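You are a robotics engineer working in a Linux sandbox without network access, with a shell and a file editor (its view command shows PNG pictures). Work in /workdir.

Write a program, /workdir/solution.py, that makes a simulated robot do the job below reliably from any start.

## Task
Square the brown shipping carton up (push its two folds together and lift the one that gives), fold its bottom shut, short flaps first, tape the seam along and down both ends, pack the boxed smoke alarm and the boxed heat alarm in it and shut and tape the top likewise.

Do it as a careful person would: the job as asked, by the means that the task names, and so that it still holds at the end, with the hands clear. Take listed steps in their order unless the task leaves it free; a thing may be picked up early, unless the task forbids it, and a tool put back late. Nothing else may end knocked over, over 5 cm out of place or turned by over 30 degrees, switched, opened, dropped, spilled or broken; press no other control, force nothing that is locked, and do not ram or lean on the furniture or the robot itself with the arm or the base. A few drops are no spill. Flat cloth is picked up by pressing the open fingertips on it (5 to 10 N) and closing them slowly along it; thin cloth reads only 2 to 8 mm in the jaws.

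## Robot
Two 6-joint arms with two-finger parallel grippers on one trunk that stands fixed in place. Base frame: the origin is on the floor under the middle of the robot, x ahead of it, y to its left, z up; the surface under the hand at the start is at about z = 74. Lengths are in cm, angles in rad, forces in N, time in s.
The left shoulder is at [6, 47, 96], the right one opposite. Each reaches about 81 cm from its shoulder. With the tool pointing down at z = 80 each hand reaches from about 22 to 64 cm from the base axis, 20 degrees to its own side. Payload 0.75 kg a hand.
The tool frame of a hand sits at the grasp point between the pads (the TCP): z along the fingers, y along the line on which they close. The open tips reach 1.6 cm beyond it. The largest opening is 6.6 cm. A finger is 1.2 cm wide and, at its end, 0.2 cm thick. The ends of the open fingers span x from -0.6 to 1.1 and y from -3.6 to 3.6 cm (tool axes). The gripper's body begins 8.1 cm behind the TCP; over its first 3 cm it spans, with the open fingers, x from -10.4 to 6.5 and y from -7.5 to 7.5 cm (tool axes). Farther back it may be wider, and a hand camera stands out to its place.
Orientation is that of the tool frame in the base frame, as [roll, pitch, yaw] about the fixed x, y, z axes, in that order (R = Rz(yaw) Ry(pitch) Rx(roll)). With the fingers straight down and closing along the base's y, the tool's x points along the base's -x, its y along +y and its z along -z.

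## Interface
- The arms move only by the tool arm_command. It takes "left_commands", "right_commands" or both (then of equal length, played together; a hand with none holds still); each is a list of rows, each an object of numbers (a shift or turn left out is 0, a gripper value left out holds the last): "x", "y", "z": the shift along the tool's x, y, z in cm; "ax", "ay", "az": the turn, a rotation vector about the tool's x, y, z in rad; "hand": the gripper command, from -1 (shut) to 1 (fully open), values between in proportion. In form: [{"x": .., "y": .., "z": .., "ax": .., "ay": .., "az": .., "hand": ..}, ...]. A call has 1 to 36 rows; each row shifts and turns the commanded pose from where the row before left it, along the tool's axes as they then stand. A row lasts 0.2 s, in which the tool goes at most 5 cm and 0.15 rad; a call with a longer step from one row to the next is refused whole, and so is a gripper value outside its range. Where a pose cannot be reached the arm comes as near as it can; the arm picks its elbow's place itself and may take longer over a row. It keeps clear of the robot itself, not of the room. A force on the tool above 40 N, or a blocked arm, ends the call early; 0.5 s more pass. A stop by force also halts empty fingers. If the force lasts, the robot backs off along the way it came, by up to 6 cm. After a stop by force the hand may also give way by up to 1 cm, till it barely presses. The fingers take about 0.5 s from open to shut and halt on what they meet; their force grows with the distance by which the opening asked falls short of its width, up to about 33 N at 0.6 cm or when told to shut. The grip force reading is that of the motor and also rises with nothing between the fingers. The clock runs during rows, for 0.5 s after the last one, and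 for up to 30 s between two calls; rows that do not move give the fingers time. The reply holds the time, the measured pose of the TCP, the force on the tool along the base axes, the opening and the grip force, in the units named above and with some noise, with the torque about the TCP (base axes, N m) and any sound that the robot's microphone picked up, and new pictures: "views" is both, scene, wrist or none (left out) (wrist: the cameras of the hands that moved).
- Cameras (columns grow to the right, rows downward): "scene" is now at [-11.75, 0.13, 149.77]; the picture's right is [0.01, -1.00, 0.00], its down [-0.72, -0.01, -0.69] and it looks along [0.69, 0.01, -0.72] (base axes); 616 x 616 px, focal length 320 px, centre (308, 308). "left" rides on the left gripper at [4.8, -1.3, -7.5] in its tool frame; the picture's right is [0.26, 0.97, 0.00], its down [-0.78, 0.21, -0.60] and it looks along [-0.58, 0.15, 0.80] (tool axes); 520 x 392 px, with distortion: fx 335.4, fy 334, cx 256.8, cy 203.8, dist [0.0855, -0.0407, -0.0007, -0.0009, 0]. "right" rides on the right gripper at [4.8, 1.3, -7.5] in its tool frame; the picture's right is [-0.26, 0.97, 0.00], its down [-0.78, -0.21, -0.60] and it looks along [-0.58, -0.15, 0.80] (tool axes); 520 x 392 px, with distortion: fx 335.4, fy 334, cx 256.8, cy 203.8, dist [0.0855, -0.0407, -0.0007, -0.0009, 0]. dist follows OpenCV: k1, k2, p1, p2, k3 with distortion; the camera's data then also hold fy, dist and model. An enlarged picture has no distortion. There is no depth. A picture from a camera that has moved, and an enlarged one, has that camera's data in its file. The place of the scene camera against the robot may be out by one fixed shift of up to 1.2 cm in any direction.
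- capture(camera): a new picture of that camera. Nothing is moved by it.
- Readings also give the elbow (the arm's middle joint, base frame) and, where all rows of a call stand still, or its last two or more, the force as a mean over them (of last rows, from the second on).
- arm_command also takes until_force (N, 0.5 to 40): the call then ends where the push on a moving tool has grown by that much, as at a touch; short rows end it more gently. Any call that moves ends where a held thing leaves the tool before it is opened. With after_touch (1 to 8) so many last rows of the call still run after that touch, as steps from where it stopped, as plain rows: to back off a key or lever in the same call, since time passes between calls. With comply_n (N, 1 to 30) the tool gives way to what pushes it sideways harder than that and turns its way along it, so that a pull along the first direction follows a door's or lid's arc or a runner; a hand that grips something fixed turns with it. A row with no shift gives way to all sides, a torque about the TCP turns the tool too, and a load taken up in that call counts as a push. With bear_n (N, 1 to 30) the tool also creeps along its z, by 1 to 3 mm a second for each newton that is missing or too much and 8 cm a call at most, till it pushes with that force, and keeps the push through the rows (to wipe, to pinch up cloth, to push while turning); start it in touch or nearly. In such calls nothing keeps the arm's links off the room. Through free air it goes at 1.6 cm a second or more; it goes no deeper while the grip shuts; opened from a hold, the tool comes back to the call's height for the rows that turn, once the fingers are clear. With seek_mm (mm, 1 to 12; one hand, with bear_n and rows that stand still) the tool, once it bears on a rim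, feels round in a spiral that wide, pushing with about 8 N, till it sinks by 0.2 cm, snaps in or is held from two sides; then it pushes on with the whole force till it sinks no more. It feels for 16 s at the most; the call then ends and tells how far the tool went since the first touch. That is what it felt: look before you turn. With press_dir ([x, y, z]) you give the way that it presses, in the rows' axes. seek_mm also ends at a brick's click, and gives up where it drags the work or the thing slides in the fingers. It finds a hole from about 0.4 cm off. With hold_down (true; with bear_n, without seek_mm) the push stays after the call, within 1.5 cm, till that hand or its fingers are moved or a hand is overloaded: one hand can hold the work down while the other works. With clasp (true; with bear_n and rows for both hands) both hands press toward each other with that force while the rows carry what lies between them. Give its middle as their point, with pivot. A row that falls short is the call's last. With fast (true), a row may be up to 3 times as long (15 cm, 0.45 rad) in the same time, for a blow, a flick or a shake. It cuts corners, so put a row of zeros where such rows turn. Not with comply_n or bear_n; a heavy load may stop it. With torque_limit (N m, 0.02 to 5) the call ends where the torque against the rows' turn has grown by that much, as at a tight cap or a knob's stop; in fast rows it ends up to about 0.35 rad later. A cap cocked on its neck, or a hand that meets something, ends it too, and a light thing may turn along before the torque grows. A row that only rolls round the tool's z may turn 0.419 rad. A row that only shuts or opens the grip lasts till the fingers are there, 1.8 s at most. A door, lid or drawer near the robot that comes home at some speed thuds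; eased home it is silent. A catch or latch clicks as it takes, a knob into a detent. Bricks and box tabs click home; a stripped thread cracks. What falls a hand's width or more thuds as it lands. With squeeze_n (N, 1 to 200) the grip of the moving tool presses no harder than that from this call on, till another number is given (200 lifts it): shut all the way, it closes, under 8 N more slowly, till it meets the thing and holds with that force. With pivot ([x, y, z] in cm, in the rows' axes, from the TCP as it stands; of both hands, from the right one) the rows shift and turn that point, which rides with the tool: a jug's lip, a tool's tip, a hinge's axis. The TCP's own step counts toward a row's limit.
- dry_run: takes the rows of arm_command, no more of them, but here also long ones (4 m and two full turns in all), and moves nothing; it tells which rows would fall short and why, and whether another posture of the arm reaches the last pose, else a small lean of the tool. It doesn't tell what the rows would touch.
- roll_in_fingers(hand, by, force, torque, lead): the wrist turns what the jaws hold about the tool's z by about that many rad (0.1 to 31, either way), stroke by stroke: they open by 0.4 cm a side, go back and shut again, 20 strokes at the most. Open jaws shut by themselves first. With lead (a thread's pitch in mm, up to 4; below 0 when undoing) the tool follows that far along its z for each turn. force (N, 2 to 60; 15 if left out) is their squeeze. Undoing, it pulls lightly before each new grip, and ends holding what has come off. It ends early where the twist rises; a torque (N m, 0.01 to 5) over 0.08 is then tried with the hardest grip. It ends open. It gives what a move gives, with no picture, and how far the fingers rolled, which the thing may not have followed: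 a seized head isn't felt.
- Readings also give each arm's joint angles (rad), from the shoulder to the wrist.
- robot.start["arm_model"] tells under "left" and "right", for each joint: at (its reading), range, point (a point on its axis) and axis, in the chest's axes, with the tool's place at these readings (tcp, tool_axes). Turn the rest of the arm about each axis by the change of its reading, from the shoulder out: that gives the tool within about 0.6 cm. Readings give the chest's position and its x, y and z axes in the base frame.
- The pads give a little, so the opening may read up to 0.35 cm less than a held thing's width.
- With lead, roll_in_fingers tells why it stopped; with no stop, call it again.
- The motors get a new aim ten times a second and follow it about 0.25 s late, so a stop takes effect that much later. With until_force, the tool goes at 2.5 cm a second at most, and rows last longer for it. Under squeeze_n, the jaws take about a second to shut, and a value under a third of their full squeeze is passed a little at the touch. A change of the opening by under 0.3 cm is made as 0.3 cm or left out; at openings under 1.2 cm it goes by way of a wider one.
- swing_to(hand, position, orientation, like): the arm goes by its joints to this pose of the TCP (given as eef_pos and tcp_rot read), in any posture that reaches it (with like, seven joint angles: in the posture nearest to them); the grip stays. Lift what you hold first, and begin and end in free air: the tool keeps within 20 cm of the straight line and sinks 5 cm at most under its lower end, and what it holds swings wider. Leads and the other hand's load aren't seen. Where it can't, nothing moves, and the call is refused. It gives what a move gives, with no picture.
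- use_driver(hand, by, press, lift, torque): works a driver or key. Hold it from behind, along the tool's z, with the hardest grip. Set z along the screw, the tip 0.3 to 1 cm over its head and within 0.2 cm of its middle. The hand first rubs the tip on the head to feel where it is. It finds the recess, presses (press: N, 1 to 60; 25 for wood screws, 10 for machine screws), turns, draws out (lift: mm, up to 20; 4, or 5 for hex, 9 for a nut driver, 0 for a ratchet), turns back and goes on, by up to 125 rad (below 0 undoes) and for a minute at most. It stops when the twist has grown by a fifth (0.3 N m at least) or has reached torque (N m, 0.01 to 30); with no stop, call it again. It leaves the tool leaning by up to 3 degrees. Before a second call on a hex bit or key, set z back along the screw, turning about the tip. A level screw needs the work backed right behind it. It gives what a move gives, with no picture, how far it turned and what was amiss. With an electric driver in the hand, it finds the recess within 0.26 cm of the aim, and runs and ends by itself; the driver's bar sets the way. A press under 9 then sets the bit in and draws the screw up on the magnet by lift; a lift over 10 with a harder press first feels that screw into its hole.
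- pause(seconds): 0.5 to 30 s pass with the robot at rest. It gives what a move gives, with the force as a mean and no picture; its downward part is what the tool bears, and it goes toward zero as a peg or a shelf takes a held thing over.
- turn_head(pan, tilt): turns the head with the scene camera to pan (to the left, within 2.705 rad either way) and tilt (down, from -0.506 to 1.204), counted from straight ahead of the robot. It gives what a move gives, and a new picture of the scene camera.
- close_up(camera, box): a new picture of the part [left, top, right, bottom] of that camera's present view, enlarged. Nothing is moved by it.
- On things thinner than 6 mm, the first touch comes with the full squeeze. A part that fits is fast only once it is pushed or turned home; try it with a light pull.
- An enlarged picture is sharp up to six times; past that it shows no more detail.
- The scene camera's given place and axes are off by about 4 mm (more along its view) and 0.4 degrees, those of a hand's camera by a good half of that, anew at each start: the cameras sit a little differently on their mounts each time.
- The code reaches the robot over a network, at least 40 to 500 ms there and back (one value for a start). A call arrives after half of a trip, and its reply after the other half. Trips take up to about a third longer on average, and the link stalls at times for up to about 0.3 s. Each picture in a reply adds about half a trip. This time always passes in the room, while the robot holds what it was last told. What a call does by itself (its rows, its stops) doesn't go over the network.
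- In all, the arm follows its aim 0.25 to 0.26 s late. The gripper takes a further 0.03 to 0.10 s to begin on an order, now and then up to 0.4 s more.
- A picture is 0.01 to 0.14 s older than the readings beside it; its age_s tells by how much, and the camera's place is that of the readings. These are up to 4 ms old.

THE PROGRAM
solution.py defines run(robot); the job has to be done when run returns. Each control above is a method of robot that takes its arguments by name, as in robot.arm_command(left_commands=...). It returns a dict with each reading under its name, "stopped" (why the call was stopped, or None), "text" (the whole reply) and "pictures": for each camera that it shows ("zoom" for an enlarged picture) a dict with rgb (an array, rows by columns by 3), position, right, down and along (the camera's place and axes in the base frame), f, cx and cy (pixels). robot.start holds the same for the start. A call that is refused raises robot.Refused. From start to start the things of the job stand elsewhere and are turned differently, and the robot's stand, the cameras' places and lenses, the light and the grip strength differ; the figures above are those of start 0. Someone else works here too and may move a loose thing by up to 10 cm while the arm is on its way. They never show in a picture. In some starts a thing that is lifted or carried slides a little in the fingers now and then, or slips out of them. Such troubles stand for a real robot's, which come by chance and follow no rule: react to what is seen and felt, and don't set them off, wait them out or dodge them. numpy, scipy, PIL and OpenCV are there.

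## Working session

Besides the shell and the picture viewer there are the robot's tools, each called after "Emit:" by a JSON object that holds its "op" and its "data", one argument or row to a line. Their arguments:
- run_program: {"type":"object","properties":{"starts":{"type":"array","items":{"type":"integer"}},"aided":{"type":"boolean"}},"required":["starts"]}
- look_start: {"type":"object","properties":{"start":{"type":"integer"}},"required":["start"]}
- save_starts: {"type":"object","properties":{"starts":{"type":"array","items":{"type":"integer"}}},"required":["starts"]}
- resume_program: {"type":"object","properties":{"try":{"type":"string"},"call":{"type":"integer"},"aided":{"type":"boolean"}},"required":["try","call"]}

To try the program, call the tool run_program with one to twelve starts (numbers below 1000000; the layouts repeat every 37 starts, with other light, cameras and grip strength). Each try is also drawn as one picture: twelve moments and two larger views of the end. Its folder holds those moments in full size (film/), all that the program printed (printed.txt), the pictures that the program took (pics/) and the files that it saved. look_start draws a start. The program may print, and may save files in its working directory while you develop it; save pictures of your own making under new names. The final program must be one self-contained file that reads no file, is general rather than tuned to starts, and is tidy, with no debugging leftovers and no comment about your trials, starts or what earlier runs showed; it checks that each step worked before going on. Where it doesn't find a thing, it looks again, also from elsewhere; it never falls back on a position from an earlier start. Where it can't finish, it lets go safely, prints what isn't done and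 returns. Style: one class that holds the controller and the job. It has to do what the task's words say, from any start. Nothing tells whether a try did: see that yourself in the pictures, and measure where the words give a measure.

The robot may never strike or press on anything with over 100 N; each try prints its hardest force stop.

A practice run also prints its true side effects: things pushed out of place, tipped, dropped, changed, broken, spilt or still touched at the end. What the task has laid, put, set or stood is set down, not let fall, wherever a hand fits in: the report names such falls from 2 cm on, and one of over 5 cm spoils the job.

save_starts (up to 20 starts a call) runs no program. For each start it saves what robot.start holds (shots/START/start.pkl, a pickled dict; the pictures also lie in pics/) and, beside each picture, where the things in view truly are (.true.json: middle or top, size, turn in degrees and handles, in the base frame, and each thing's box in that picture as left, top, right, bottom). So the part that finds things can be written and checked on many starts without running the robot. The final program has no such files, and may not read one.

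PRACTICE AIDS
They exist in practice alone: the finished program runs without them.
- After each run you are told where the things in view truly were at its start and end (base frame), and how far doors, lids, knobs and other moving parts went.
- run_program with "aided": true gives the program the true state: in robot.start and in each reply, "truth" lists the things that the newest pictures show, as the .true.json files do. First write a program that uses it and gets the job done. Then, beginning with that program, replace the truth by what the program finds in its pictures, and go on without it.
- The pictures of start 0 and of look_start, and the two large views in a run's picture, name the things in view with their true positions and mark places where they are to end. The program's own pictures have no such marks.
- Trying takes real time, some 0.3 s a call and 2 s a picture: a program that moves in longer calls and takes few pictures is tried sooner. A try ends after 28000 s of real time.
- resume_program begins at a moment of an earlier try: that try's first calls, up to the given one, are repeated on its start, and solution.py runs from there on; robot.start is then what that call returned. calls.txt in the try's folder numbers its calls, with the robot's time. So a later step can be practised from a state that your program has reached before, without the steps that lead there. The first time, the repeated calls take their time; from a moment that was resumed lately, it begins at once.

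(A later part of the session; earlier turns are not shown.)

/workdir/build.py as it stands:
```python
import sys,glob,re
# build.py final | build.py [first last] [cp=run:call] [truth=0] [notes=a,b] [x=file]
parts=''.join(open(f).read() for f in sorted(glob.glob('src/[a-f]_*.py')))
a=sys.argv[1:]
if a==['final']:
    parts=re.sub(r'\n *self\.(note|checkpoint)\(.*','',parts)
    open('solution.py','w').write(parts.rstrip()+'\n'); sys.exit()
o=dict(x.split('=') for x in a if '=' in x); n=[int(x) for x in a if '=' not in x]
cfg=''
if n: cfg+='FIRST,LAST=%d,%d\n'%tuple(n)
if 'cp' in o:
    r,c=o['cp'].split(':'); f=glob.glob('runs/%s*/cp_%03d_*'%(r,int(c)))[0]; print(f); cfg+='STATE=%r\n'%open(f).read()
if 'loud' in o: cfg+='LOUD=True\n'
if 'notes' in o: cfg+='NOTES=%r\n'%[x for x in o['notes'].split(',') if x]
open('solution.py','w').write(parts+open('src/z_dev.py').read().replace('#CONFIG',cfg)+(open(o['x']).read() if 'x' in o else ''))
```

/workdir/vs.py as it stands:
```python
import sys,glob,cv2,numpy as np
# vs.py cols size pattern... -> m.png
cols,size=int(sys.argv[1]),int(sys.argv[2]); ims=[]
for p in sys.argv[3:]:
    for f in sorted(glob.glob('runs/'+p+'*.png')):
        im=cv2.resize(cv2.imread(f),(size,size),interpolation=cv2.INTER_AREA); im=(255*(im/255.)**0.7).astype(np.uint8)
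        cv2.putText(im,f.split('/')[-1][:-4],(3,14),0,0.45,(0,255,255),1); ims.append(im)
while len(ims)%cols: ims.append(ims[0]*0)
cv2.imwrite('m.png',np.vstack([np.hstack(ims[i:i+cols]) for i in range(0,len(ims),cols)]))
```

```bash
cd /workdir && python3 vs.py 2 480 158_start132/g101 158_start132/pics/126 158_start132/g109 158_start132/pics/131; sed -n 1,26p src/b_vision.py; grep -n "^class View" -A175 src/b_vision.py
```

```text
# ---------------------------------------------------------------------------- seeing
# A shape is a function of the camera's place in the thing's own frame. It gives, for each
# colour, the convex solids of that colour as sets of points.

def cuboid(xs, ys, zs):
    return np.array(list(product(xs, ys, zs)), float)


SHUT_FINGERS = np.vstack([cuboid((-0.35, 0.35), (-0.1, 0.1), [1.6]), cuboid((-1.5, 1.5), (-1.35, 1.35), [-1.5])])

BOX_SPOTS = np.vstack([cuboid(range(-14, 18, 2), range(-24, 24, 2), [DECK]),
                       cuboid(range(20, 72, 2), range(-44, 42, 2), [TABLE])])
GUN_SPOTS = cuboid(range(20, 64, 2), range(-80, -20, 2), [TABLE])

HAND_VIEW = [0, 0, 520, 392]  # all of a hand camera's picture
SEEN_TIP = vec(0, 0, 1.25)  # where a picture shows them to end
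CAMERA_PLAY = vec(0.8, 0.8, 0.8, 0.006, 0.006, 0.006)  # how far the camera may be off (cm, rad) ...
JOINT_PLAY = np.radians([0.5, 0.3, 0.4, 2, 2, 2])  # ... and the joints
# Where the fingertips are shown: x, distance to either side, z, lean and forward lean.
POSTURES = ((28, 30, 102, 0, 10), (26, 14, 94, 0, 25), (34, 12, 96, 0, 15), (36, 6, 92, 45, -5),
            (38, 8, 94, 50, -15), (26, 6, 98, 60, 20), (26, 26, 102, 60, 25), (38, 28, 92, 40, 35),
            (36, 30, 94, 35, -20), (26, 30, 102, 25, -10))


101:class View:
102-    """A picture from a camera whose place and axes are put right by `correction`."""
103-
104-    def __init__(self, picture, correction, table_tint=np.zeros(3)):
105-        self.picture, self.tint = picture, tints(picture["rgb"]) - table_tint.astype(np.float32)
106-        self.correct(correction)
107-        light, red, yellow = cv2.split(self.tint)
108-        grey = np.clip(-5 * (red + yellow + 0.1), 0, 1) * (red > -0.35)
109-        doubt = 1 - grey * np.clip(0.1 - light, 0.6, 0.9)  # grey may be the robot, in front of the thing
110-        deck = self.mask([cuboid((0, DECK_EDGE), (-70, 70), [DECK])], 0, light.shape[::-1])
111-        glare = np.where(yellow < -0.12, np.interp(light, [-1.2, -0.3, 0.2], [-1, 0, 0.2]), -1)
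112-
113-        def evidence(excess):
114-            excess = np.clip(excess, -1, 1)
115-            return np.where(excess < 0, excess * doubt, excess)
116-
117-        is_red, is_tape = (red - 0.6 * yellow - 0.3) / 0.15, np.minimum(yellow - 0.22, red - 0.15) / 0.06
118-        is_card = np.minimum((red + 0.6 * yellow - 0.06) / 0.03, -is_red)
119-        self.evidence = {"card": np.where(deck, -0.1, evidence(is_card)),
120-                         "red": np.maximum(evidence(is_red), glare),
121-                         "blue": np.maximum(evidence((-red - 0.38) / 0.1), glare),
122-                         "white": np.minimum(2 * grey - 1, np.clip(5 * (light + 0.6), -1, 1)),
123-                         "handle": evidence(is_red),
124-                         "tape": evidence(is_tape),
125-                         "roll": evidence(np.maximum(is_red, is_tape)),
126-                         "dark": np.clip(np.minimum(-5 * (light + 0.95), 8 * (red + 0.4)), -1, 1)}
127-
128-    def correct(self, correction):
129-        self.position = self.picture["position"] + correction[:3]
130-        self.axes = turn(correction[3:]) @ np.array([self.picture[axis] for axis in ("right", "down", "along")])
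131-
132-    def pixels(self, points):
133-        seen = (points - self.position) @ self.axes.T
134-        return self.picture["f"] * seen[..., :2] / seen[..., 2:] + vec(self.picture["cx"], self.picture["cy"])
135-
136-    def scale(self, point):
137-        """Pixels to the centimetre at that point."""
138-        return self.picture["f"] / ((point - self.position) @ self.axes[2])
139-
140-    def sample(self, layer, points):
141-        columns, rows = np.clip(self.pixels(points), 0, vec(*layer.shape[1::-1]) - 1).astype(int).T
142-        return layer[rows, columns]
143-
144-    def mask(self, solids, corner, size):
145-        mask = np.zeros(size[::-1], np.uint8)
146-        for solid in solids:
147-            pixels = np.clip(self.pixels(solid) - corner - 0.5, -1e4, 1e4)
148-            outline = cv2.convexHull(np.round(16 * pixels).astype(np.int32))
149-            cv2.fillConvexPoly(mask, outline, 1, shift=4)
150-        return mask
151-
152-    def cover(self, shape, place, *form):
153-        """The evidence within a shape's outline, roughly in square centimetres and as a share of it."""
154-        total, area, rot = 0.0, 1.0, place.rot
155-        for colour, solids in shape(place.local(self.position), *form).items():
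156-            layer, solids = self.evidence[colour], [place.origin + solid @ rot.T for solid in solids]
157-            pixels = self.pixels(np.vstack(solids))
158-            low = np.clip(pixels.min(axis=0).astype(int) - 1, 0, np.array(layer.shape[::-1]) - 1)
159-            high = np.clip(pixels.max(axis=0).astype(int) + 2, low + 1, layer.shape[::-1])
160-            mask = self.mask(solids, low, high - low)
161-            total += float((layer[low[1]:high[1], low[0]:high[0]] * mask).sum())
162-            area += cv2.countNonZero(mask)
163-        return total * ((self.position[2] - TABLE) / self.picture["f"]) ** 2, total / area
164-
165-    def climb(self, shape, posed, count):
166-        """The values near zero at which `posed` puts the shape over the most evidence."""
167-        values = np.zeros(count)
168-        for size in (2, -0.6, 0.3):
169-            simplex = values + size * np.eye(count + 1, count, -1)
170-            values = minimize(lambda values: -self.cover(shape, *posed(values))[0], values, method="Nelder-Mead",
171-                              options={"initial_simplex": simplex, "xatol": 0.03, "fatol": 0.3}).x
172-        return values
173-
174-    def fit(self, shape, guess, *form):
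175-        """The best place near the guess and the best form, and their share of evidence."""
176-        def posed(values):
177-            return (Place(guess.at(*values[:2], 0), guess.yaw + 4 * values[2]), *(form + 4 * values[3:]))
178-
179-        best = posed(self.climb(shape, posed, 3 + len(form)))
180-        return (*best, self.cover(shape, *best)[1])
181-
182-    def fit_grasp(self, shape, pose, grasp):
183-        """How a thing sits between pads that close along its y, and the share of evidence."""
184-        def slid(values):
185-            return Aim(grasp.pos + vec(values[0], 0, values[1]), ry(3 * values[2]) @ grasp.rot)
186-
187-        best = slid(self.climb(shape, lambda values: [Frame.held(pose, slid(values))], 3))
188-        return best, self.cover(shape, Frame.held(pose, best))[1]
189-
190-    def search(self, shape, spots, yaws, forms):
191-        """The likeliest place and form of a shape whose first solid is over one of the spots."""
192-        guesses = []
193-        for form in forms:
194-            colour, solids = next(iter(shape(UP, *form).items()))
195-            middle = solids[0].mean(axis=0)
196-            layer = cv2.dilate(self.evidence[colour], np.ones((5, 5)))
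197-            guesses += [(Place(spot - rz(yaw) @ (middle * vec(1, 1, 0)), yaw), *form) for yaw in yaws
198-                        for spot in spots[self.sample(layer, spots + middle[2] * UP) > 0.5]]
199-        guesses = sorted(guesses, key=lambda guess: -self.cover(shape, *guess)[0])[:5]
200-        fits = [self.fit(shape, *guess)[:-1] for guess in guesses]
201-        return max(fits, key=lambda fit: self.cover(shape, *fit)[0], default=None)
202-
203-    def fingertips(self, pose):
204-        """The pixel at which the tips of a hand's shut fingers are seen, and how clearly."""
205-        tip = pose.pos + pose.rot @ TIP
206-        radius, reach = (int(size * self.scale(tip)) for size in (1.6, 3.5))
207-        corner = self.pixels(tip).astype(int) - radius
208-        disc = cv2.circle(np.zeros((2 * radius + 1,) * 2, np.float32), (radius, radius), radius, 1, -1)
209-        fingers = self.mask([pose.pos + SHUT_FINGERS @ pose.rot.T], corner, disc.shape)
210-        template = disc * (fingers - fingers[disc > 0].mean()).astype(np.float32)
211-        window = cv2.getRectSubPix(self.evidence["dark"], (2 * (radius + reach) + 1,) * 2,
212-                                   tuple(map(float, corner + radius)))
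213-        _, match, _, found = cv2.minMaxLoc(cv2.matchTemplate(window, template, cv2.TM_CCORR))
214-        return self.pixels(tip) + found - reach, match / np.abs(template).sum()
```

View /workdir/m.png

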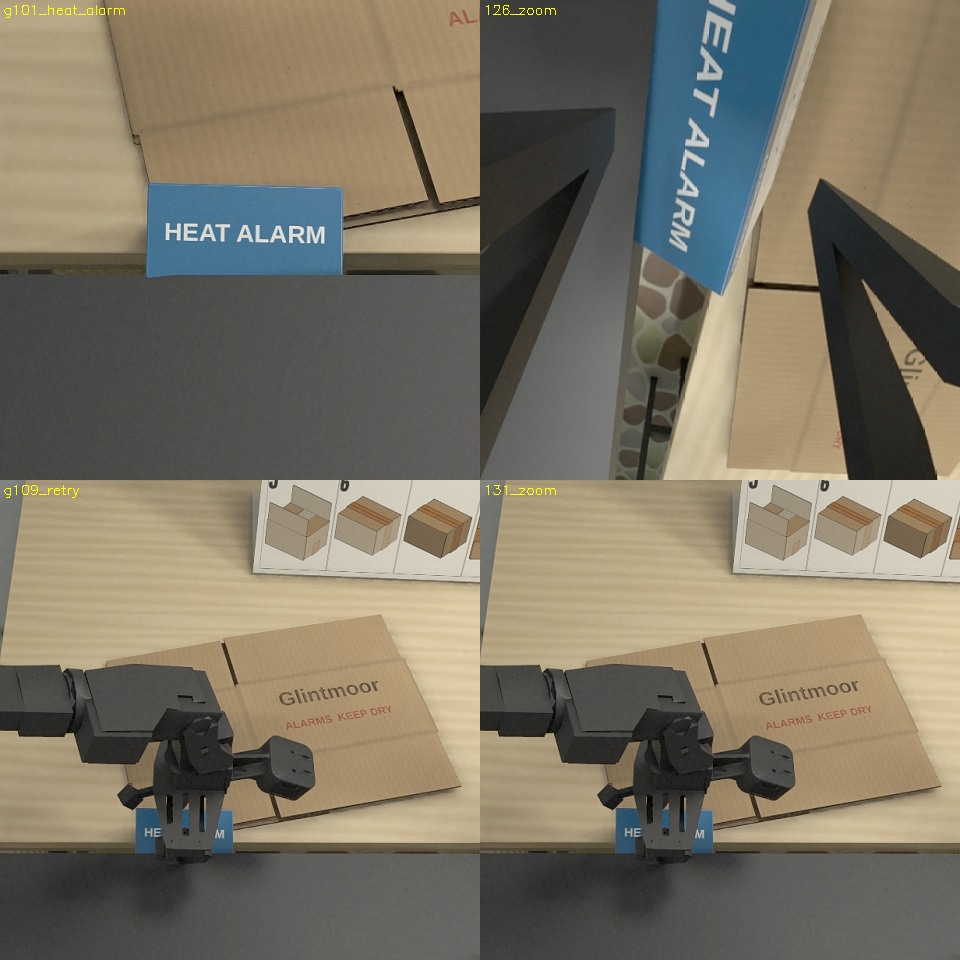

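```bash
cd /workdir
ls runs/155_start125/film; python3 - <<'EOF'
import cv2,glob,numpy as np
im=cv2.imread('/workdir/runs/155_start125/film.png'); print(im.shape)
EOF
```

```text
00_0s.png
01_40s.png
02_74s.png
03_114s.png
04_171s.png
05_266s.png
06_393s.png
07_476s.png
08_560s.png
09_630s.png
10_773s.png
11_863s.png
(1000, 1280, 3)
```

```bash
cd /workdir && cat > ends.py <<'EOF'
import cv2,glob,sys,numpy as np
# ends.py RUN -> m.png: the two large end views of each try
ims=[]
for d in sorted(glob.glob('runs/%s_start*'%sys.argv[1]))[int(sys.argv[2]) if len(sys.argv)>2 else 0:][:6]:
    im=cv2.imread(d+'/film.png'); e=im[-480:]
    e=cv2.resize(e,(853,320),interpolation=cv2.INTER_AREA); cv2.putText(e,d.split('start')[1],(4,310),0,0.8,(0,255,255),2); ims.append(e)
while len(ims)%2: ims.append(ims[0]*0)
cv2.imwrite('m.png',np.vstack([np.hstack(ims[i:i+2]) for i in range(0,len(ims),2)]))
EOF
python3 ends.py 155 0
```

```text
(no output)
```

View /workdir/m.png

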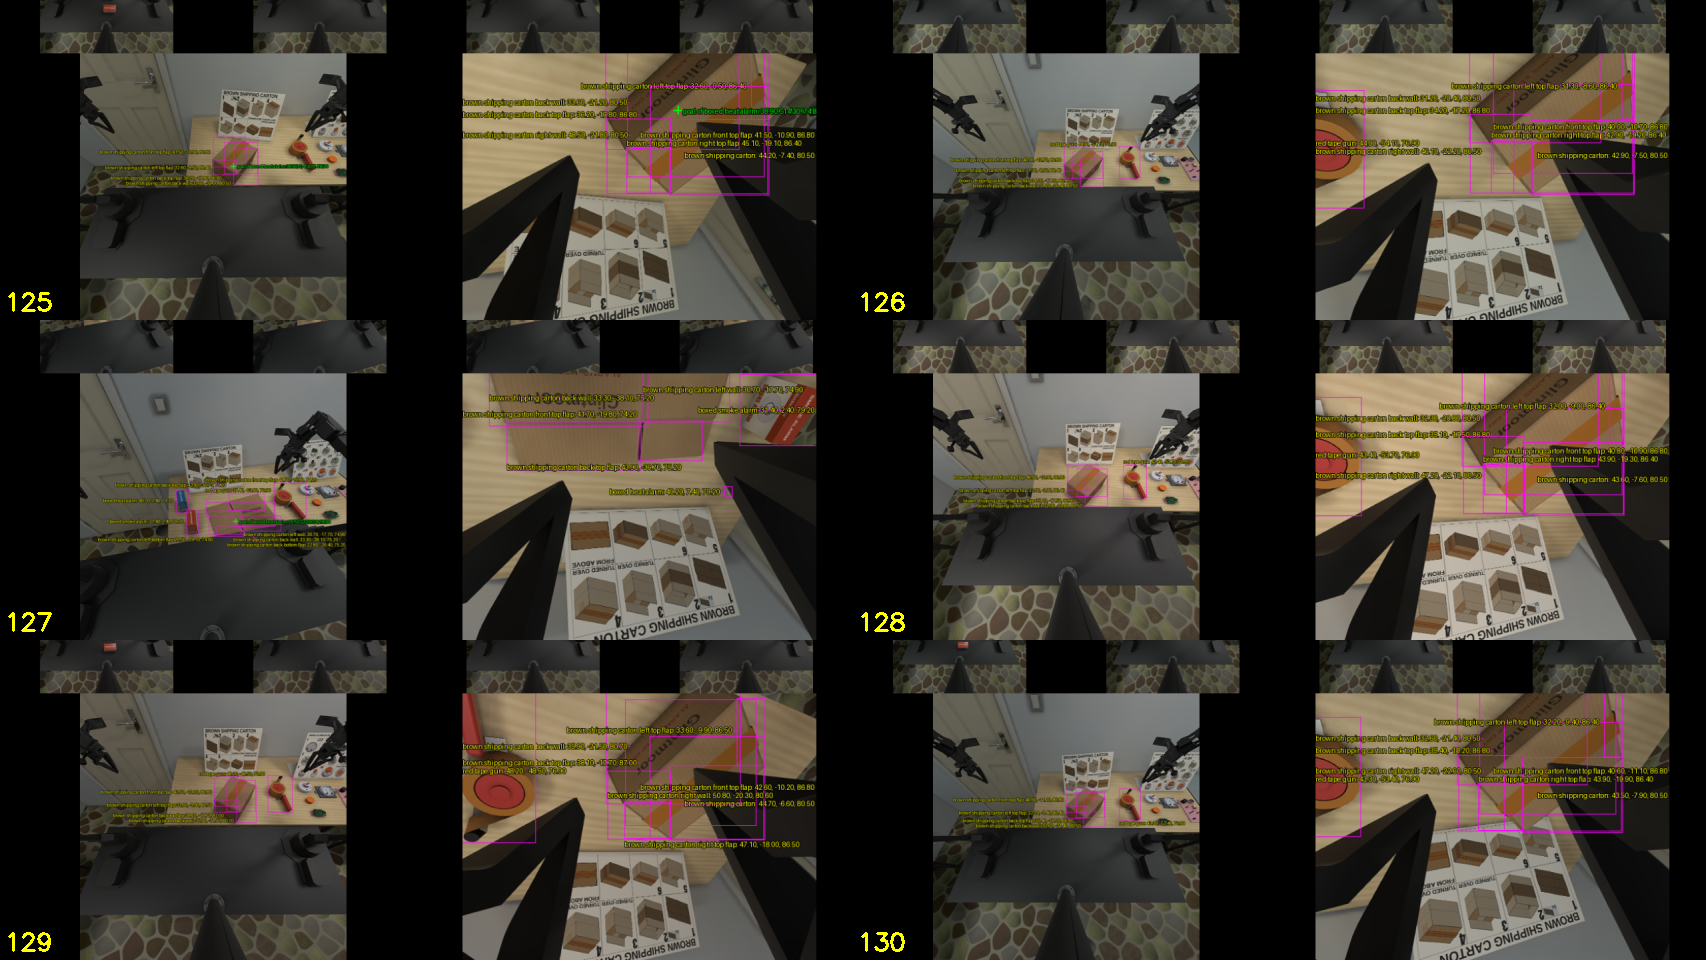

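```bash
cd /workdir && python3 build.py notes=x
```

```text
(no output)
```

Emit:
{"op": "run_program", "data": {
  "starts": [134,137,138,139,140,141,142,143,144,145,146,147],
  "aided": true
}}

```text
start 134: the program ran to its end; ended at 911 s after 489 calls; force stops 0; side effects: none; picture: runs/159_start134/film.png
truly, at the start (base frame, cm): boxed smoke alarm middle [34.6, 9.2, 79.2], turned 108.0 degrees; brown shipping carton inside top [34.7, -17.2, 82.8], turned -73.0 degrees; boxed heat alarm middle [55.4, 6.4, 79.2], turned -167.0 degrees; brown shipping carton back wall middle [45.2, -31.8, 75.2], turned to 178.0 degrees (shut 90.0, open 0.0); brown shipping carton back bottom flap middle [35.0, -34.9, 75.2], turned to 0.0 degrees (shut 90.0, open 0.0); brown shipping carton front bottom flap middle [30.0, -18.6, 74.2], turned to 0.0 degrees (shut 90.0, open 0.0); brown shipping carton left wall middle [39.2, -12.2, 74.9], turned to 2.0 degrees (shut 90.0, open 0.0); brown shipping carton left bottom flap middle [29.4, -15.2, 74.9], turned to 0.0 degrees (shut 90.0, open 0.0); brown shipping carton back top flap middle [55.3, -28.6, 75.2], turned to 0.0 degrees (shut 90.0, open 0.0); brown shipping carton front top flap middle [50.4, -12.4, 74.2], turned to 0.0 degrees (shut 90.0, open 0.0); brown shipping carton left top flap middle [48.9, -9.1, 74.9], turned to 0.0 degrees (shut 90.0, open 0.0); carton leaflet middle [73.7, -15.4, 87.3], turned -91.0 degrees
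truly, at the end (base frame, cm): brown shipping carton middle [43.1, -8.2, 80.5], turned -42.0 degrees; brown shipping carton back top flap middle [34.4, -17.9, 86.8], turned to 90.2 degrees (shut 90.0, open 0.0); brown shipping carton right top flap middle [43.2, -19.9, 86.4], turned to 90.0 degrees (shut 90.0, open 0.0); brown shipping carton back wall middle [31.5, -21.1, 80.5], turned to 90.1 degrees (shut 90.0, open 0.0); brown shipping carton right wall middle [46.4, -22.8, 80.5], turned to 89.9 degrees (shut 90.0, open 0.0); brown shipping carton front top flap middle [40.2, -11.4, 86.8], turned to 90.3 degrees (shut 90.0, open 0.0); brown shipping carton left top flap middle [31.5, -9.4, 86.4], turned to 90.0 degrees (shut 90.0, open 0.0); red tape gun middle [43.7, -63.8, 76.9], turned 3.0 degrees
truly, parts that move: brown shipping carton back wall turns from 90 (shut) to 0 (open) degrees: 178 at the start, 45 to 178 on the way, 90.1 at the end; brown shipping carton back bottom flap turns from 90 (shut) to 0 (open) degrees: 0 at the start, -6.2 to 90.3 on the way, 90 at the end; brown shipping carton front bottom flap turns from 90 (shut) to 0 (open) degrees: 0 at the start, -2.7 to 90.3 on the way, 90 at the end; brown shipping carton left wall turns from 90 (shut) to 0 (open) degrees: 2 at the start, 2 to 135 on the way, 89.9 at the end; brown shipping carton left bottom flap turns from 90 (shut) to 0 (open) degrees: 0 at the start, 0 to 103.6 on the way, 89.8 at the end; brown shipping carton back top flap turns from 90 (shut) to 0 (open) degrees: 0 at the start, -6.6 to 90.3 on the way, 90.2 at the end; brown shipping carton front top flap turns from 90 (shut) to 0 (open) degrees: 0 at the start, -9.4 to 90.3 on the way, 90.3 at the end; brown shipping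 carton left top flap turns from 90 (shut) to 0 (open) degrees: 0 at the start, 0 to 97.9 on the way, 90 at the end
489 end  | (37.3 -14.7 80.5|48) wall - B - - - 90 T 90 90 90 90

start 137: the program ran to its end; ended at 846 s after 473 calls; force stops 0; side effects: none; picture: runs/159_start137/film.png
truly, at the start (base frame, cm): brown shipping carton middle [43.7, -8.4, 74.2], turned -79.0 degrees; boxed smoke alarm middle [41.7, 24.9, 79.2], turned -30.0 degrees; brown shipping carton inside top [38.1, -9.5, 82.8], turned -79.0 degrees; boxed heat alarm middle [52.4, 12.9, 79.2], turned 33.0 degrees; brown shipping carton left bottom flap middle [33.0, -7.0, 74.9], turned to 0.0 degrees (shut 90.0, open 0.0); brown shipping carton front bottom flap middle [33.3, -10.5, 74.2], turned to 0.0 degrees (shut 90.0, open 0.0); brown shipping carton left wall middle [43.0, -5.0, 74.9], turned to 2.0 degrees (shut 90.0, open 0.0); brown shipping carton back bottom flap middle [36.6, -27.2, 75.2], turned to 0.0 degrees (shut 90.0, open 0.0); brown shipping carton left top flap middle [53.1, -3.0, 74.9], turned to 0.0 degrees (shut 90.0, open 0.0); brown shipping carton back wall middle [47.0, -25.1, 75.2], turned to 178.0 degrees (shut 90.0, open 0.0); brown shipping carton front top flap middle [54.2, -6.4, 74.2], turned to 0.0 degrees (shut 90.0, open 0.0)
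truly, at the end (base frame, cm): brown shipping carton middle [43.7, -8.0, 80.5], turned -42.0 degrees; boxed smoke alarm middle [41.7, -17.8, 79.9], turned -42.0 degrees; boxed heat alarm middle [33.8, -10.4, 79.9], turned 136.0 degrees; brown shipping carton back top flap middle [34.9, -17.6, 86.8], turned to 90.2 degrees (shut 90.0, open 0.0); brown shipping carton right top flap middle [43.7, -19.7, 86.4], turned to 90.0 degrees (shut 90.0, open 0.0); brown shipping carton back wall middle [32.0, -20.8, 80.5], turned to 90.0 degrees (shut 90.0, open 0.0); brown shipping carton right wall middle [46.8, -22.6, 80.5], turned to 90.0 degrees (shut 90.0, open 0.0); brown shipping carton front top flap middle [40.8, -11.1, 86.8], turned to 90.3 degrees (shut 90.0, open 0.0); brown shipping carton left top flap middle [32.1, -9.1, 86.4], turned to 90.0 degrees (shut 90.0, open 0.0); red tape gun middle [48.4, -48.6, 76.9], turned 4.0 degrees
truly, parts that move: brown shipping carton left bottom flap turns from 90 (shut) to 0 (open) degrees: 0 at the start, 0 to 101.8 on the way, 89.7 at the end; brown shipping carton front bottom flap turns from 90 (shut) to 0 (open) degrees: 0 at the start, -4.1 to 90.3 on the way, 90 at the end; brown shipping carton left wall turns from 90 (shut) to 0 (open) degrees: 2 at the start, 2 to 135 on the way, 90 at the end; brown shipping carton back bottom flap turns from 90 (shut) to 0 (open) degrees: 0 at the start, -3.9 to 90.3 on the way, 90 at the end; brown shipping carton left top flap turns from 90 (shut) to 0 (open) degrees: 0 at the start, 0 to 97.9 on the way, 90 at the end; brown shipping carton back wall turns from 90 (shut) to 0 (open) degrees: 178 at the start, 45 to 178 on the way, 90 at the end; brown shipping carton front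 top flap turns from 90 (shut) to 0 (open) degrees: 0 at the start, -8.5 to 90.3 on the way, 90.3 at the end; brown shipping carton back top flap turns from 90 (shut) to 0 (open) degrees: 0 at the start, -8.4 to 90.3 on the way, 90.2 at the end
473 end  | (37.9 -14.4 80.5|47) wall - B - - - 90 T 90 90 90 90

start 138: the program ran to its end; ended at 931 s after 480 calls; force stops 0; side effects: none; picture: runs/159_start138/film.png
truly, at the start (base frame, cm): brown shipping carton middle [35.9, -17.5, 74.2], turned -86.0 degrees; boxed smoke alarm middle [35.4, 9.4, 79.2], turned 143.0 degrees; brown shipping carton inside top [30.2, -17.9, 82.8], turned -86.0 degrees; boxed heat alarm middle [50.2, 5.0, 79.2], turned -54.0 degrees; brown shipping carton back wall middle [37.1, -34.5, 75.2], turned to 178.0 degrees (shut 90.0, open 0.0); brown shipping carton left wall middle [35.6, -14.0, 74.9], turned to 2.0 degrees (shut 90.0, open 0.0); brown shipping carton front bottom flap middle [25.3, -18.3, 74.2], turned to 0.0 degrees (shut 90.0, open 0.0); brown shipping carton left bottom flap middle [25.4, -14.8, 74.9], turned to 0.0 degrees (shut 90.0, open 0.0); brown shipping carton back bottom flap middle [26.5, -35.2, 75.2], turned to 0.0 degrees (shut 90.0, open 0.0); brown shipping carton front top flap middle [46.5, -16.7, 74.2], turned to 0.0 degrees (shut 90.0, open 0.0); brown shipping carton left top flap middle [45.8, -13.3, 74.9], turned to 0.0 degrees (shut 90.0, open 0.0); brown shipping carton back top flap middle [47.7, -33.7, 75.2], turned to 0.0 degrees (shut 90.0, open 0.0)
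truly, at the end (base frame, cm): brown shipping carton middle [43.2, -7.3, 80.5], turned -41.0 degrees; boxed smoke alarm middle [41.7, -17.1, 79.9], turned 138.0 degrees; brown shipping carton inside top [37.5, -13.9, 74.8], turned -41.0 degrees; boxed heat alarm middle [33.1, -10.1, 79.9], turned -42.0 degrees; brown shipping carton back top flap middle [34.7, -17.2, 86.8], turned to 89.9 degrees (shut 90.0, open 0.0); brown shipping carton right top flap middle [43.5, -19.1, 86.4], turned to 89.7 degrees (shut 90.0, open 0.0); brown shipping carton back wall middle [31.9, -20.5, 80.5], turned to 90.3 degrees (shut 90.0, open 0.0); brown shipping carton front top flap middle [40.4, -10.6, 86.8], turned to 89.9 degrees (shut 90.0, open 0.0); brown shipping carton right wall middle [46.8, -21.9, 80.5], turned to 89.7 degrees (shut 90.0, open 0.0); brown shipping carton left top flap middle [31.6, -8.8, 86.4], turned to 89.7 degrees (shut 90.0, open 0.0)
truly, parts that move: brown shipping carton back wall turns from 90 (shut) to 0 (open) degrees: 178 at the start, 45 to 178 on the way, 90.3 at the end; brown shipping carton left wall turns from 90 (shut) to 0 (open) degrees: 2 at the start, 2 to 135 on the way, 89.7 at the end; brown shipping carton front bottom flap turns from 90 (shut) to 0 (open) degrees: 0 at the start, -3.3 to 90.3 on the way, 90 at the end; brown shipping carton left bottom flap turns from 90 (shut) to 0 (open) degrees: 0 at the start, 0 to 100.2 on the way, 89.7 at the end; brown shipping carton back bottom flap turns from 90 (shut) to 0 (open) degrees: 0 at the start, -4.4 to 90.1 on the way, 90 at the end; brown shipping carton front top flap turns from 90 (shut) to 0 (open) degrees: 0 at the start, -8.5 to 90 on the way, 89.9 at the end;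 brown shipping carton left top flap turns from 90 (shut) to 0 (open) degrees: 0 at the start, 0 to 97.8 on the way, 89.7 at the end; brown shipping carton back top flap turns from 90 (shut) to 0 (open) degrees: 0 at the start, -8.7 to 90.3 on the way, 89.9 at the end
480 end  | (37.5 -13.9 80.5|49) wall - B - - - 90 T 90 90 90 90

start 139: the program ran to its end; ended at 207 s after 160 calls; force stops 0; side effects: sh smoke was dropped, not set down; boxed smoke alarm was let fall 8 cm into its place; boxed heat alarm was let fall 3 cm into its place; picture: runs/159_start139/film.png
truly, at the start (base frame, cm): brown shipping carton middle [38.1, -9.1, 74.2], turned -94.0 degrees; boxed smoke alarm middle [32.9, 25.1, 79.2], turned -140.0 degrees; brown shipping carton inside top [32.4, -8.7, 82.8], turned -94.0 degrees; boxed heat alarm middle [43.8, 10.5, 79.2], turned -11.0 degrees; brown shipping carton left bottom flap middle [28.1, -4.9, 74.9], turned to 0.0 degrees (shut 90.0, open 0.0); brown shipping carton front bottom flap middle [27.5, -8.4, 74.2], turned to 0.0 degrees (shut 90.0, open 0.0); brown shipping carton left wall middle [38.3, -5.6, 74.9], turned to 2.0 degrees (shut 90.0, open 0.0); brown shipping carton back bottom flap middle [26.4, -25.3, 75.2], turned to 0.0 degrees (shut 90.0, open 0.0); brown shipping carton back wall middle [37.0, -26.0, 75.2], turned to 178.0 degrees (shut 90.0, open 0.0); brown shipping carton left top flap middle [48.6, -6.3, 74.9], turned to 0.0 degrees (shut 90.0, open 0.0); brown shipping carton front top flap middle [48.7, -9.8, 74.2], turned to 0.0 degrees (shut 90.0, open 0.0); brown shipping carton back top flap middle [47.6, -26.7, 75.2], turned to 0.0 degrees (shut 90.0, open 0.0)
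truly, at the end (base frame, cm): brown shipping carton middle [38.1, -9.1, 74.2], turned -94.0 degrees; boxed smoke alarm middle [27.8, 30.4, 76.6], turned -151.0 degrees; brown shipping carton inside top [32.4, -8.7, 82.8], turned -94.0 degrees; boxed heat alarm middle [43.0, 10.3, 79.2], turned -18.0 degrees; brown shipping carton left top flap middle [48.6, -6.3, 74.9], turned to 0.0 degrees (shut 90.0, open 0.0); brown shipping carton left wall middle [38.3, -5.6, 74.9], turned to 2.0 degrees (shut 90.0, open 0.0); brown shipping carton front top flap middle [48.7, -9.8, 74.2], turned to 0.0 degrees (shut 90.0, open 0.0); brown shipping carton left bottom flap middle [28.1, -4.9, 74.9], turned to 0.0 degrees (shut 90.0, open 0.0); carton leaflet middle [70.3, -2.1, 87.3], turned -74.0 degrees; brown shipping carton front bottom flap middle [27.5, -8.4, 74.2], turned to 0.0 degrees (shut 90.0, open 0.0); red tape gun middle [42.4, -48.8, 76.9], turned 5.0 degrees; brown shipping carton right bottom flap middle [26.5, -28.9, 74.5], turned to -0.0 degrees (shut 90.0, open 0.0); brown shipping carton right wall middle [36.8, -29.6, 74.5], turned to 2.0 degrees (shut 90.0, open 0.0); brown shipping carton back top flap middle [47.6, -26.7, 75.2], turned to 0.0 degrees (shut 90.0, open 0.0); brown shipping carton back wall middle [37.0, -26.0, 75.2], turned to 178.0 degrees (shut 90.0, open 0.0); brown shipping carton back bottom flap middle [26.4, -25.3, 75.2], turned to 0.0 degrees (shut 90.0, open 0.0)
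truly, parts that move: brown shipping carton left bottom flap turns from 90 (shut) to 0 (open) degrees: 0 at the start, 0 to 0 on the way, 0 at the end; brown shipping carton front bottom flap turns from 90 (shut) to 0 (open) degrees: 0 at the start, 0 to 0 on the way, 0 at the end; brown shipping carton left wall turns from 90 (shut) to 0 (open) degrees: 2 at the start, 2 to 2 on the way, 2 at the end; brown shipping carton back bottom flap turns from 90 (shut) to 0 (open) degrees: 0 at the start, 0 to 0 on the way, 0 at the end; brown shipping carton back wall turns from 90 (shut) to 0 (open) degrees: 178 at the start, 178 to 178 on the way, 178 at the end; brown shipping carton left top flap turns from 90 (shut) to 0 (open) degrees: 0 at the start, 0 to 0 on the way, 0 at the end; brown shipping carton front top flap turns from 90 (shut) to 0 (open) degrees: 0 at the start, 0 to 0 on the way, 0 at the end; brown shipping carton back top flap turns from 90 (shut) to 0 (open) degrees: 0 at the start, 0 to 0 on the way, 0 at the end
44 retry park_boxes a thing slipped out of the fingers  |  [38.3 -5.6 74.9] [ 37.  -26.   75.2] wall 2 B 0 -0 0 0 T 0 - 0 0
52 fallen smoke alarm 0 (27.9 30.8 74.0|29) 0.68 0.29  
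67 retry park_boxes a thing slipped out of the fingers  |  [38.3 -5.6 74.9] [ 37.  -26.   75.2] wall 2 B 0 -0 0 0 T 0 - 0 0
75 fallen smoke alarm 0 (27.9 30.8 74.0|29) 0.68 0.29  
81 fallen heat alarm 0 (55.6 10.5 74.0|98) 0.09 0.44  
91 retry park_boxes the heat alarm has been moved  |  [38.3 -5.6 74.9] [ 37.  -26.   75.2] wall 2 B 0 -0 0 0 T 0 - 0 0
99 fallen smoke alarm 0 (27.9 30.8 74.0|29) 0.68 0.29  
105 fallen heat alarm 0 (55.6 10.5 74.0|98) 0.09 0.44  
114 retry park_boxes the heat alarm has been moved  |  [38.3 -5.6 74.9] [ 37.  -26.   75.2] wall 2 B 0 -0 0 0 T 0 - 0 0
122 fallen smoke alarm 0 (28.0 30.8 74.0|30) 0.68 0.29  
128 fallen heat alarm 0 (55.5 10.5 74.0|98) 0.09 0.44  
137 retry park_boxes the heat alarm has been moved  |  [38.3 -5.6 74.9] [ 37.  -26.   75.2] wall 2 B 0 -0 0 0 T 0 - 0 0
145 fallen smoke alarm 0 (27.9 30.8 74.0|30) 0.68 0.29  
151 fallen heat alarm 0 (55.5 10.5 74.0|97) 0.09 0.44  
FAILED Trouble('the heat alarm has been moved') ['<lambda>:1764', 'persist:773', 'park_boxes:1057', 'park:1032', 'take_box:972']
160 failed  |  [38.3 -5.6 74.9] [ 37.  -26.   75.2] wall 2 B 0 -0 0 0 T 0 - 0 0

start 140: the program ran to its end; ended at 872 s after 475 calls; force stops 0; side effects: none; picture: runs/159_start140/film.png
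truly, at the start (base frame, cm): boxed smoke alarm middle [38.9, -0.7, 79.2], turned -50.0 degrees; brown shipping carton inside top [42.6, -24.1, 82.8], turned -99.0 degrees; boxed heat alarm middle [51.5, -4.9, 79.2], turned 87.0 degrees; brown shipping carton back bottom flap middle [34.9, -40.0, 75.2], turned to 0.0 degrees (shut 90.0, open 0.0); brown shipping carton front bottom flap middle [37.7, -23.3, 74.2], turned to 0.0 degrees (shut 90.0, open 0.0); brown shipping carton back wall middle [45.4, -41.8, 75.2], turned to 178.0 degrees (shut 90.0, open 0.0); brown shipping carton left bottom flap middle [38.7, -19.9, 74.9], turned to 0.0 degrees (shut 90.0, open 0.0); brown shipping carton left wall middle [48.8, -21.5, 74.9], turned to 2.0 degrees (shut 90.0, open 0.0); brown shipping carton back top flap middle [55.9, -43.5, 75.2], turned to 0.0 degrees (shut 90.0, open 0.0); brown shipping carton front top flap middle [58.7, -26.8, 74.2], turned to 0.0 degrees (shut 90.0, open 0.0); brown shipping carton left top flap middle [58.9, -23.2, 74.9], turned to 0.0 degrees (shut 90.0, open 0.0)
truly, at the end (base frame, cm): brown shipping carton middle [42.7, -7.7, 80.5], turned -42.0 degrees; boxed smoke alarm middle [41.0, -17.6, 79.9], turned -41.0 degrees; brown shipping carton inside top [37.0, -14.2, 74.8], turned -42.0 degrees; boxed heat alarm middle [32.6, -10.0, 79.9], turned 138.0 degrees; brown shipping carton back top flap middle [34.2, -17.5, 86.8], turned to 90.1 degrees (shut 90.0, open 0.0); brown shipping carton right top flap middle [42.9, -19.5, 86.4], turned to 90.0 degrees (shut 90.0, open 0.0); brown shipping carton back wall middle [31.3, -20.8, 80.5], turned to 90.5 degrees (shut 90.0, open 0.0); brown shipping carton right wall middle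 [46.1, -22.3, 80.5], turned to 89.5 degrees (shut 90.0, open 0.0); brown shipping carton front top flap middle [39.9, -10.9, 86.8], turned to 90.3 degrees (shut 90.0, open 0.0); brown shipping carton left top flap middle [31.2, -9.0, 86.4], turned to 90.0 degrees (shut 90.0, open 0.0)
truly, parts that move: brown shipping carton back bottom flap turns from 90 (shut) to 0 (open) degrees: 0 at the start, -5 to 90.3 on the way, 90 at the end; brown shipping carton front bottom flap turns from 90 (shut) to 0 (open) degrees: 0 at the start, -5.7 to 90.3 on the way, 90 at the end; brown shipping carton back wall turns from 90 (shut) to 0 (open) degrees: 178 at the start, 45 to 178 on the way, 90.5 at the end; brown shipping carton left bottom flap turns from 90 (shut) to 0 (open) degrees: 0 at the start, 0 to 101 on the way, 89.7 at the end; brown shipping carton left wall turns from 90 (shut) to 0 (open) degrees: 2 at the start, 2 to 135 on the way, 89.5 at the end; brown shipping carton back top flap turns from 90 (shut) to 0 (open) degrees: 0 at the start, -7.9 to 90.3 on the way, 90.1 at the end; brown shipping carton front top flap turns from 90 (shut) to 0 (open) degrees: 0 at the start, -8.4 to 90.3 on the way, 90.3 at the end; brown shipping carton left top flap turns from 90 (shut) to 0 (open) degrees: 0 at the start, 0 to 97.9 on the way, 90 at the end
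475 end  | (37.0 -14.2 80.5|49) wall - B - - - 90 T 90 90 90 90

start 141: the program ran to its end; ended at 958 s after 509 calls; force stops 0; side effects: none; picture: runs/159_start141/film.png
truly, at the start (base frame, cm): brown shipping carton middle [37.5, -16.9, 74.2], turned -100.0 degrees; boxed smoke alarm middle [32.8, 5.4, 79.2], turned 35.0 degrees; brown shipping carton inside top [31.9, -15.9, 82.8], turned -100.0 degrees; boxed heat alarm middle [43.5, 8.8, 79.2], turned 91.0 degrees; brown shipping carton left wall middle [38.1, -13.5, 74.9], turned to 2.0 degrees (shut 90.0, open 0.0); brown shipping carton back wall middle [34.6, -33.7, 75.2], turned to 178.0 degrees (shut 90.0, open 0.0); brown shipping carton front top flap middle [48.0, -18.8, 74.2], turned to 0.0 degrees (shut 90.0, open 0.0); brown shipping carton left top flap middle [48.2, -15.2, 74.9], turned to 0.0 degrees (shut 90.0, open 0.0); brown shipping carton back top flap middle [45.0, -35.5, 75.2], turned to 0.0 degrees (shut 90.0, open 0.0); brown shipping carton front bottom flap middle [27.0, -15.1, 74.2], turned to 0.0 degrees (shut 90.0, open 0.0); brown shipping carton left bottom flap middle [28.0, -11.7, 74.9], turned to 0.0 degrees (shut 90.0, open 0.0); brown shipping carton back bottom flap middle [24.1, -31.8, 75.2], turned to 0.0 degrees (shut 90.0, open 0.0); carton leaflet middle [67.8, -17.9, 87.3], turned -94.0 degrees; red tape gun middle [42.4, -58.8, 76.9], turned 5.0 degrees
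truly, at the end (base frame, cm): brown shipping carton middle [43.7, -8.0, 80.5], turned -41.0 degrees; boxed smoke alarm middle [42.1, -18.1, 79.9], turned -45.0 degrees; boxed heat alarm middle [33.7, -10.5, 79.9], turned -45.0 degrees; brown shipping carton back top flap middle [35.1, -17.8, 86.8], turned to 89.8 degrees (shut 90.0, open 0.0); brown shipping carton right top flap middle [43.9, -19.7, 86.4], turned to 89.7 degrees (shut 90.0, open 0.0); brown shipping carton back wall middle [32.2, -21.0, 80.5], turned to 89.9 degrees (shut 90.0, open 0.0); brown shipping carton front top flap middle [40.8, -11.2, 86.9], turned to 88.8 degrees (shut 90.0, open 0.0); brown shipping carton left top flap middle [32.0, -9.3, 86.4], turned to 89.7 degrees (shut 90.0, open 0.0); brown shipping carton right wall middle [47.1, -22.5, 80.5], turned to 90.1 degrees (shut 90.0, open 0.0); red tape gun middle [43.2, -59.1, 76.9], turned 2.0 degrees
truly, parts that move: brown shipping carton left wall turns from 90 (shut) to 0 (open) degrees: 2 at the start, 2 to 135 on the way, 90.1 at the end; brown shipping carton back wall turns from 90 (shut) to 0 (open) degrees: 178 at the start, 45 to 178 on the way, 89.9 at the end; brown shipping carton front top flap turns from 90 (shut) to 0 (open) degrees: 0 at the start, -9.6 to 90.2 on the way, 88.8 at the end; brown shipping carton left top flap turns from 90 (shut) to 0 (open) degrees: 0 at the start, 0 to 98 on the way, 89.7 at the end; brown shipping carton back top flap turns from 90 (shut) to 0 (open) degrees: 0 at the start, -8.9 to 90.3 on the way, 89.8 at the end; brown shipping carton front bottom flap turns from 90 (shut) to 0 (open) degrees: 0 at the start, -4.4 to 90.3 on the way, 90 at the end; brown shipping carton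 left bottom flap turns from 90 (shut) to 0 (open) degrees: 0 at the start, 0 to 99.6 on the way, 89.7 at the end; brown shipping carton back bottom flap turns from 90 (shut) to 0 (open) degrees: 0 at the start, -5.3 to 90.3 on the way, 90 at the end
509 end  | (38.0 -14.5 80.5|49) wall - B - - - - T 90 90 89 90

start 142: the program ran to its end; ended at 941 s after 458 calls; force stops 0; side effects: none; picture: runs/159_start142/film.png
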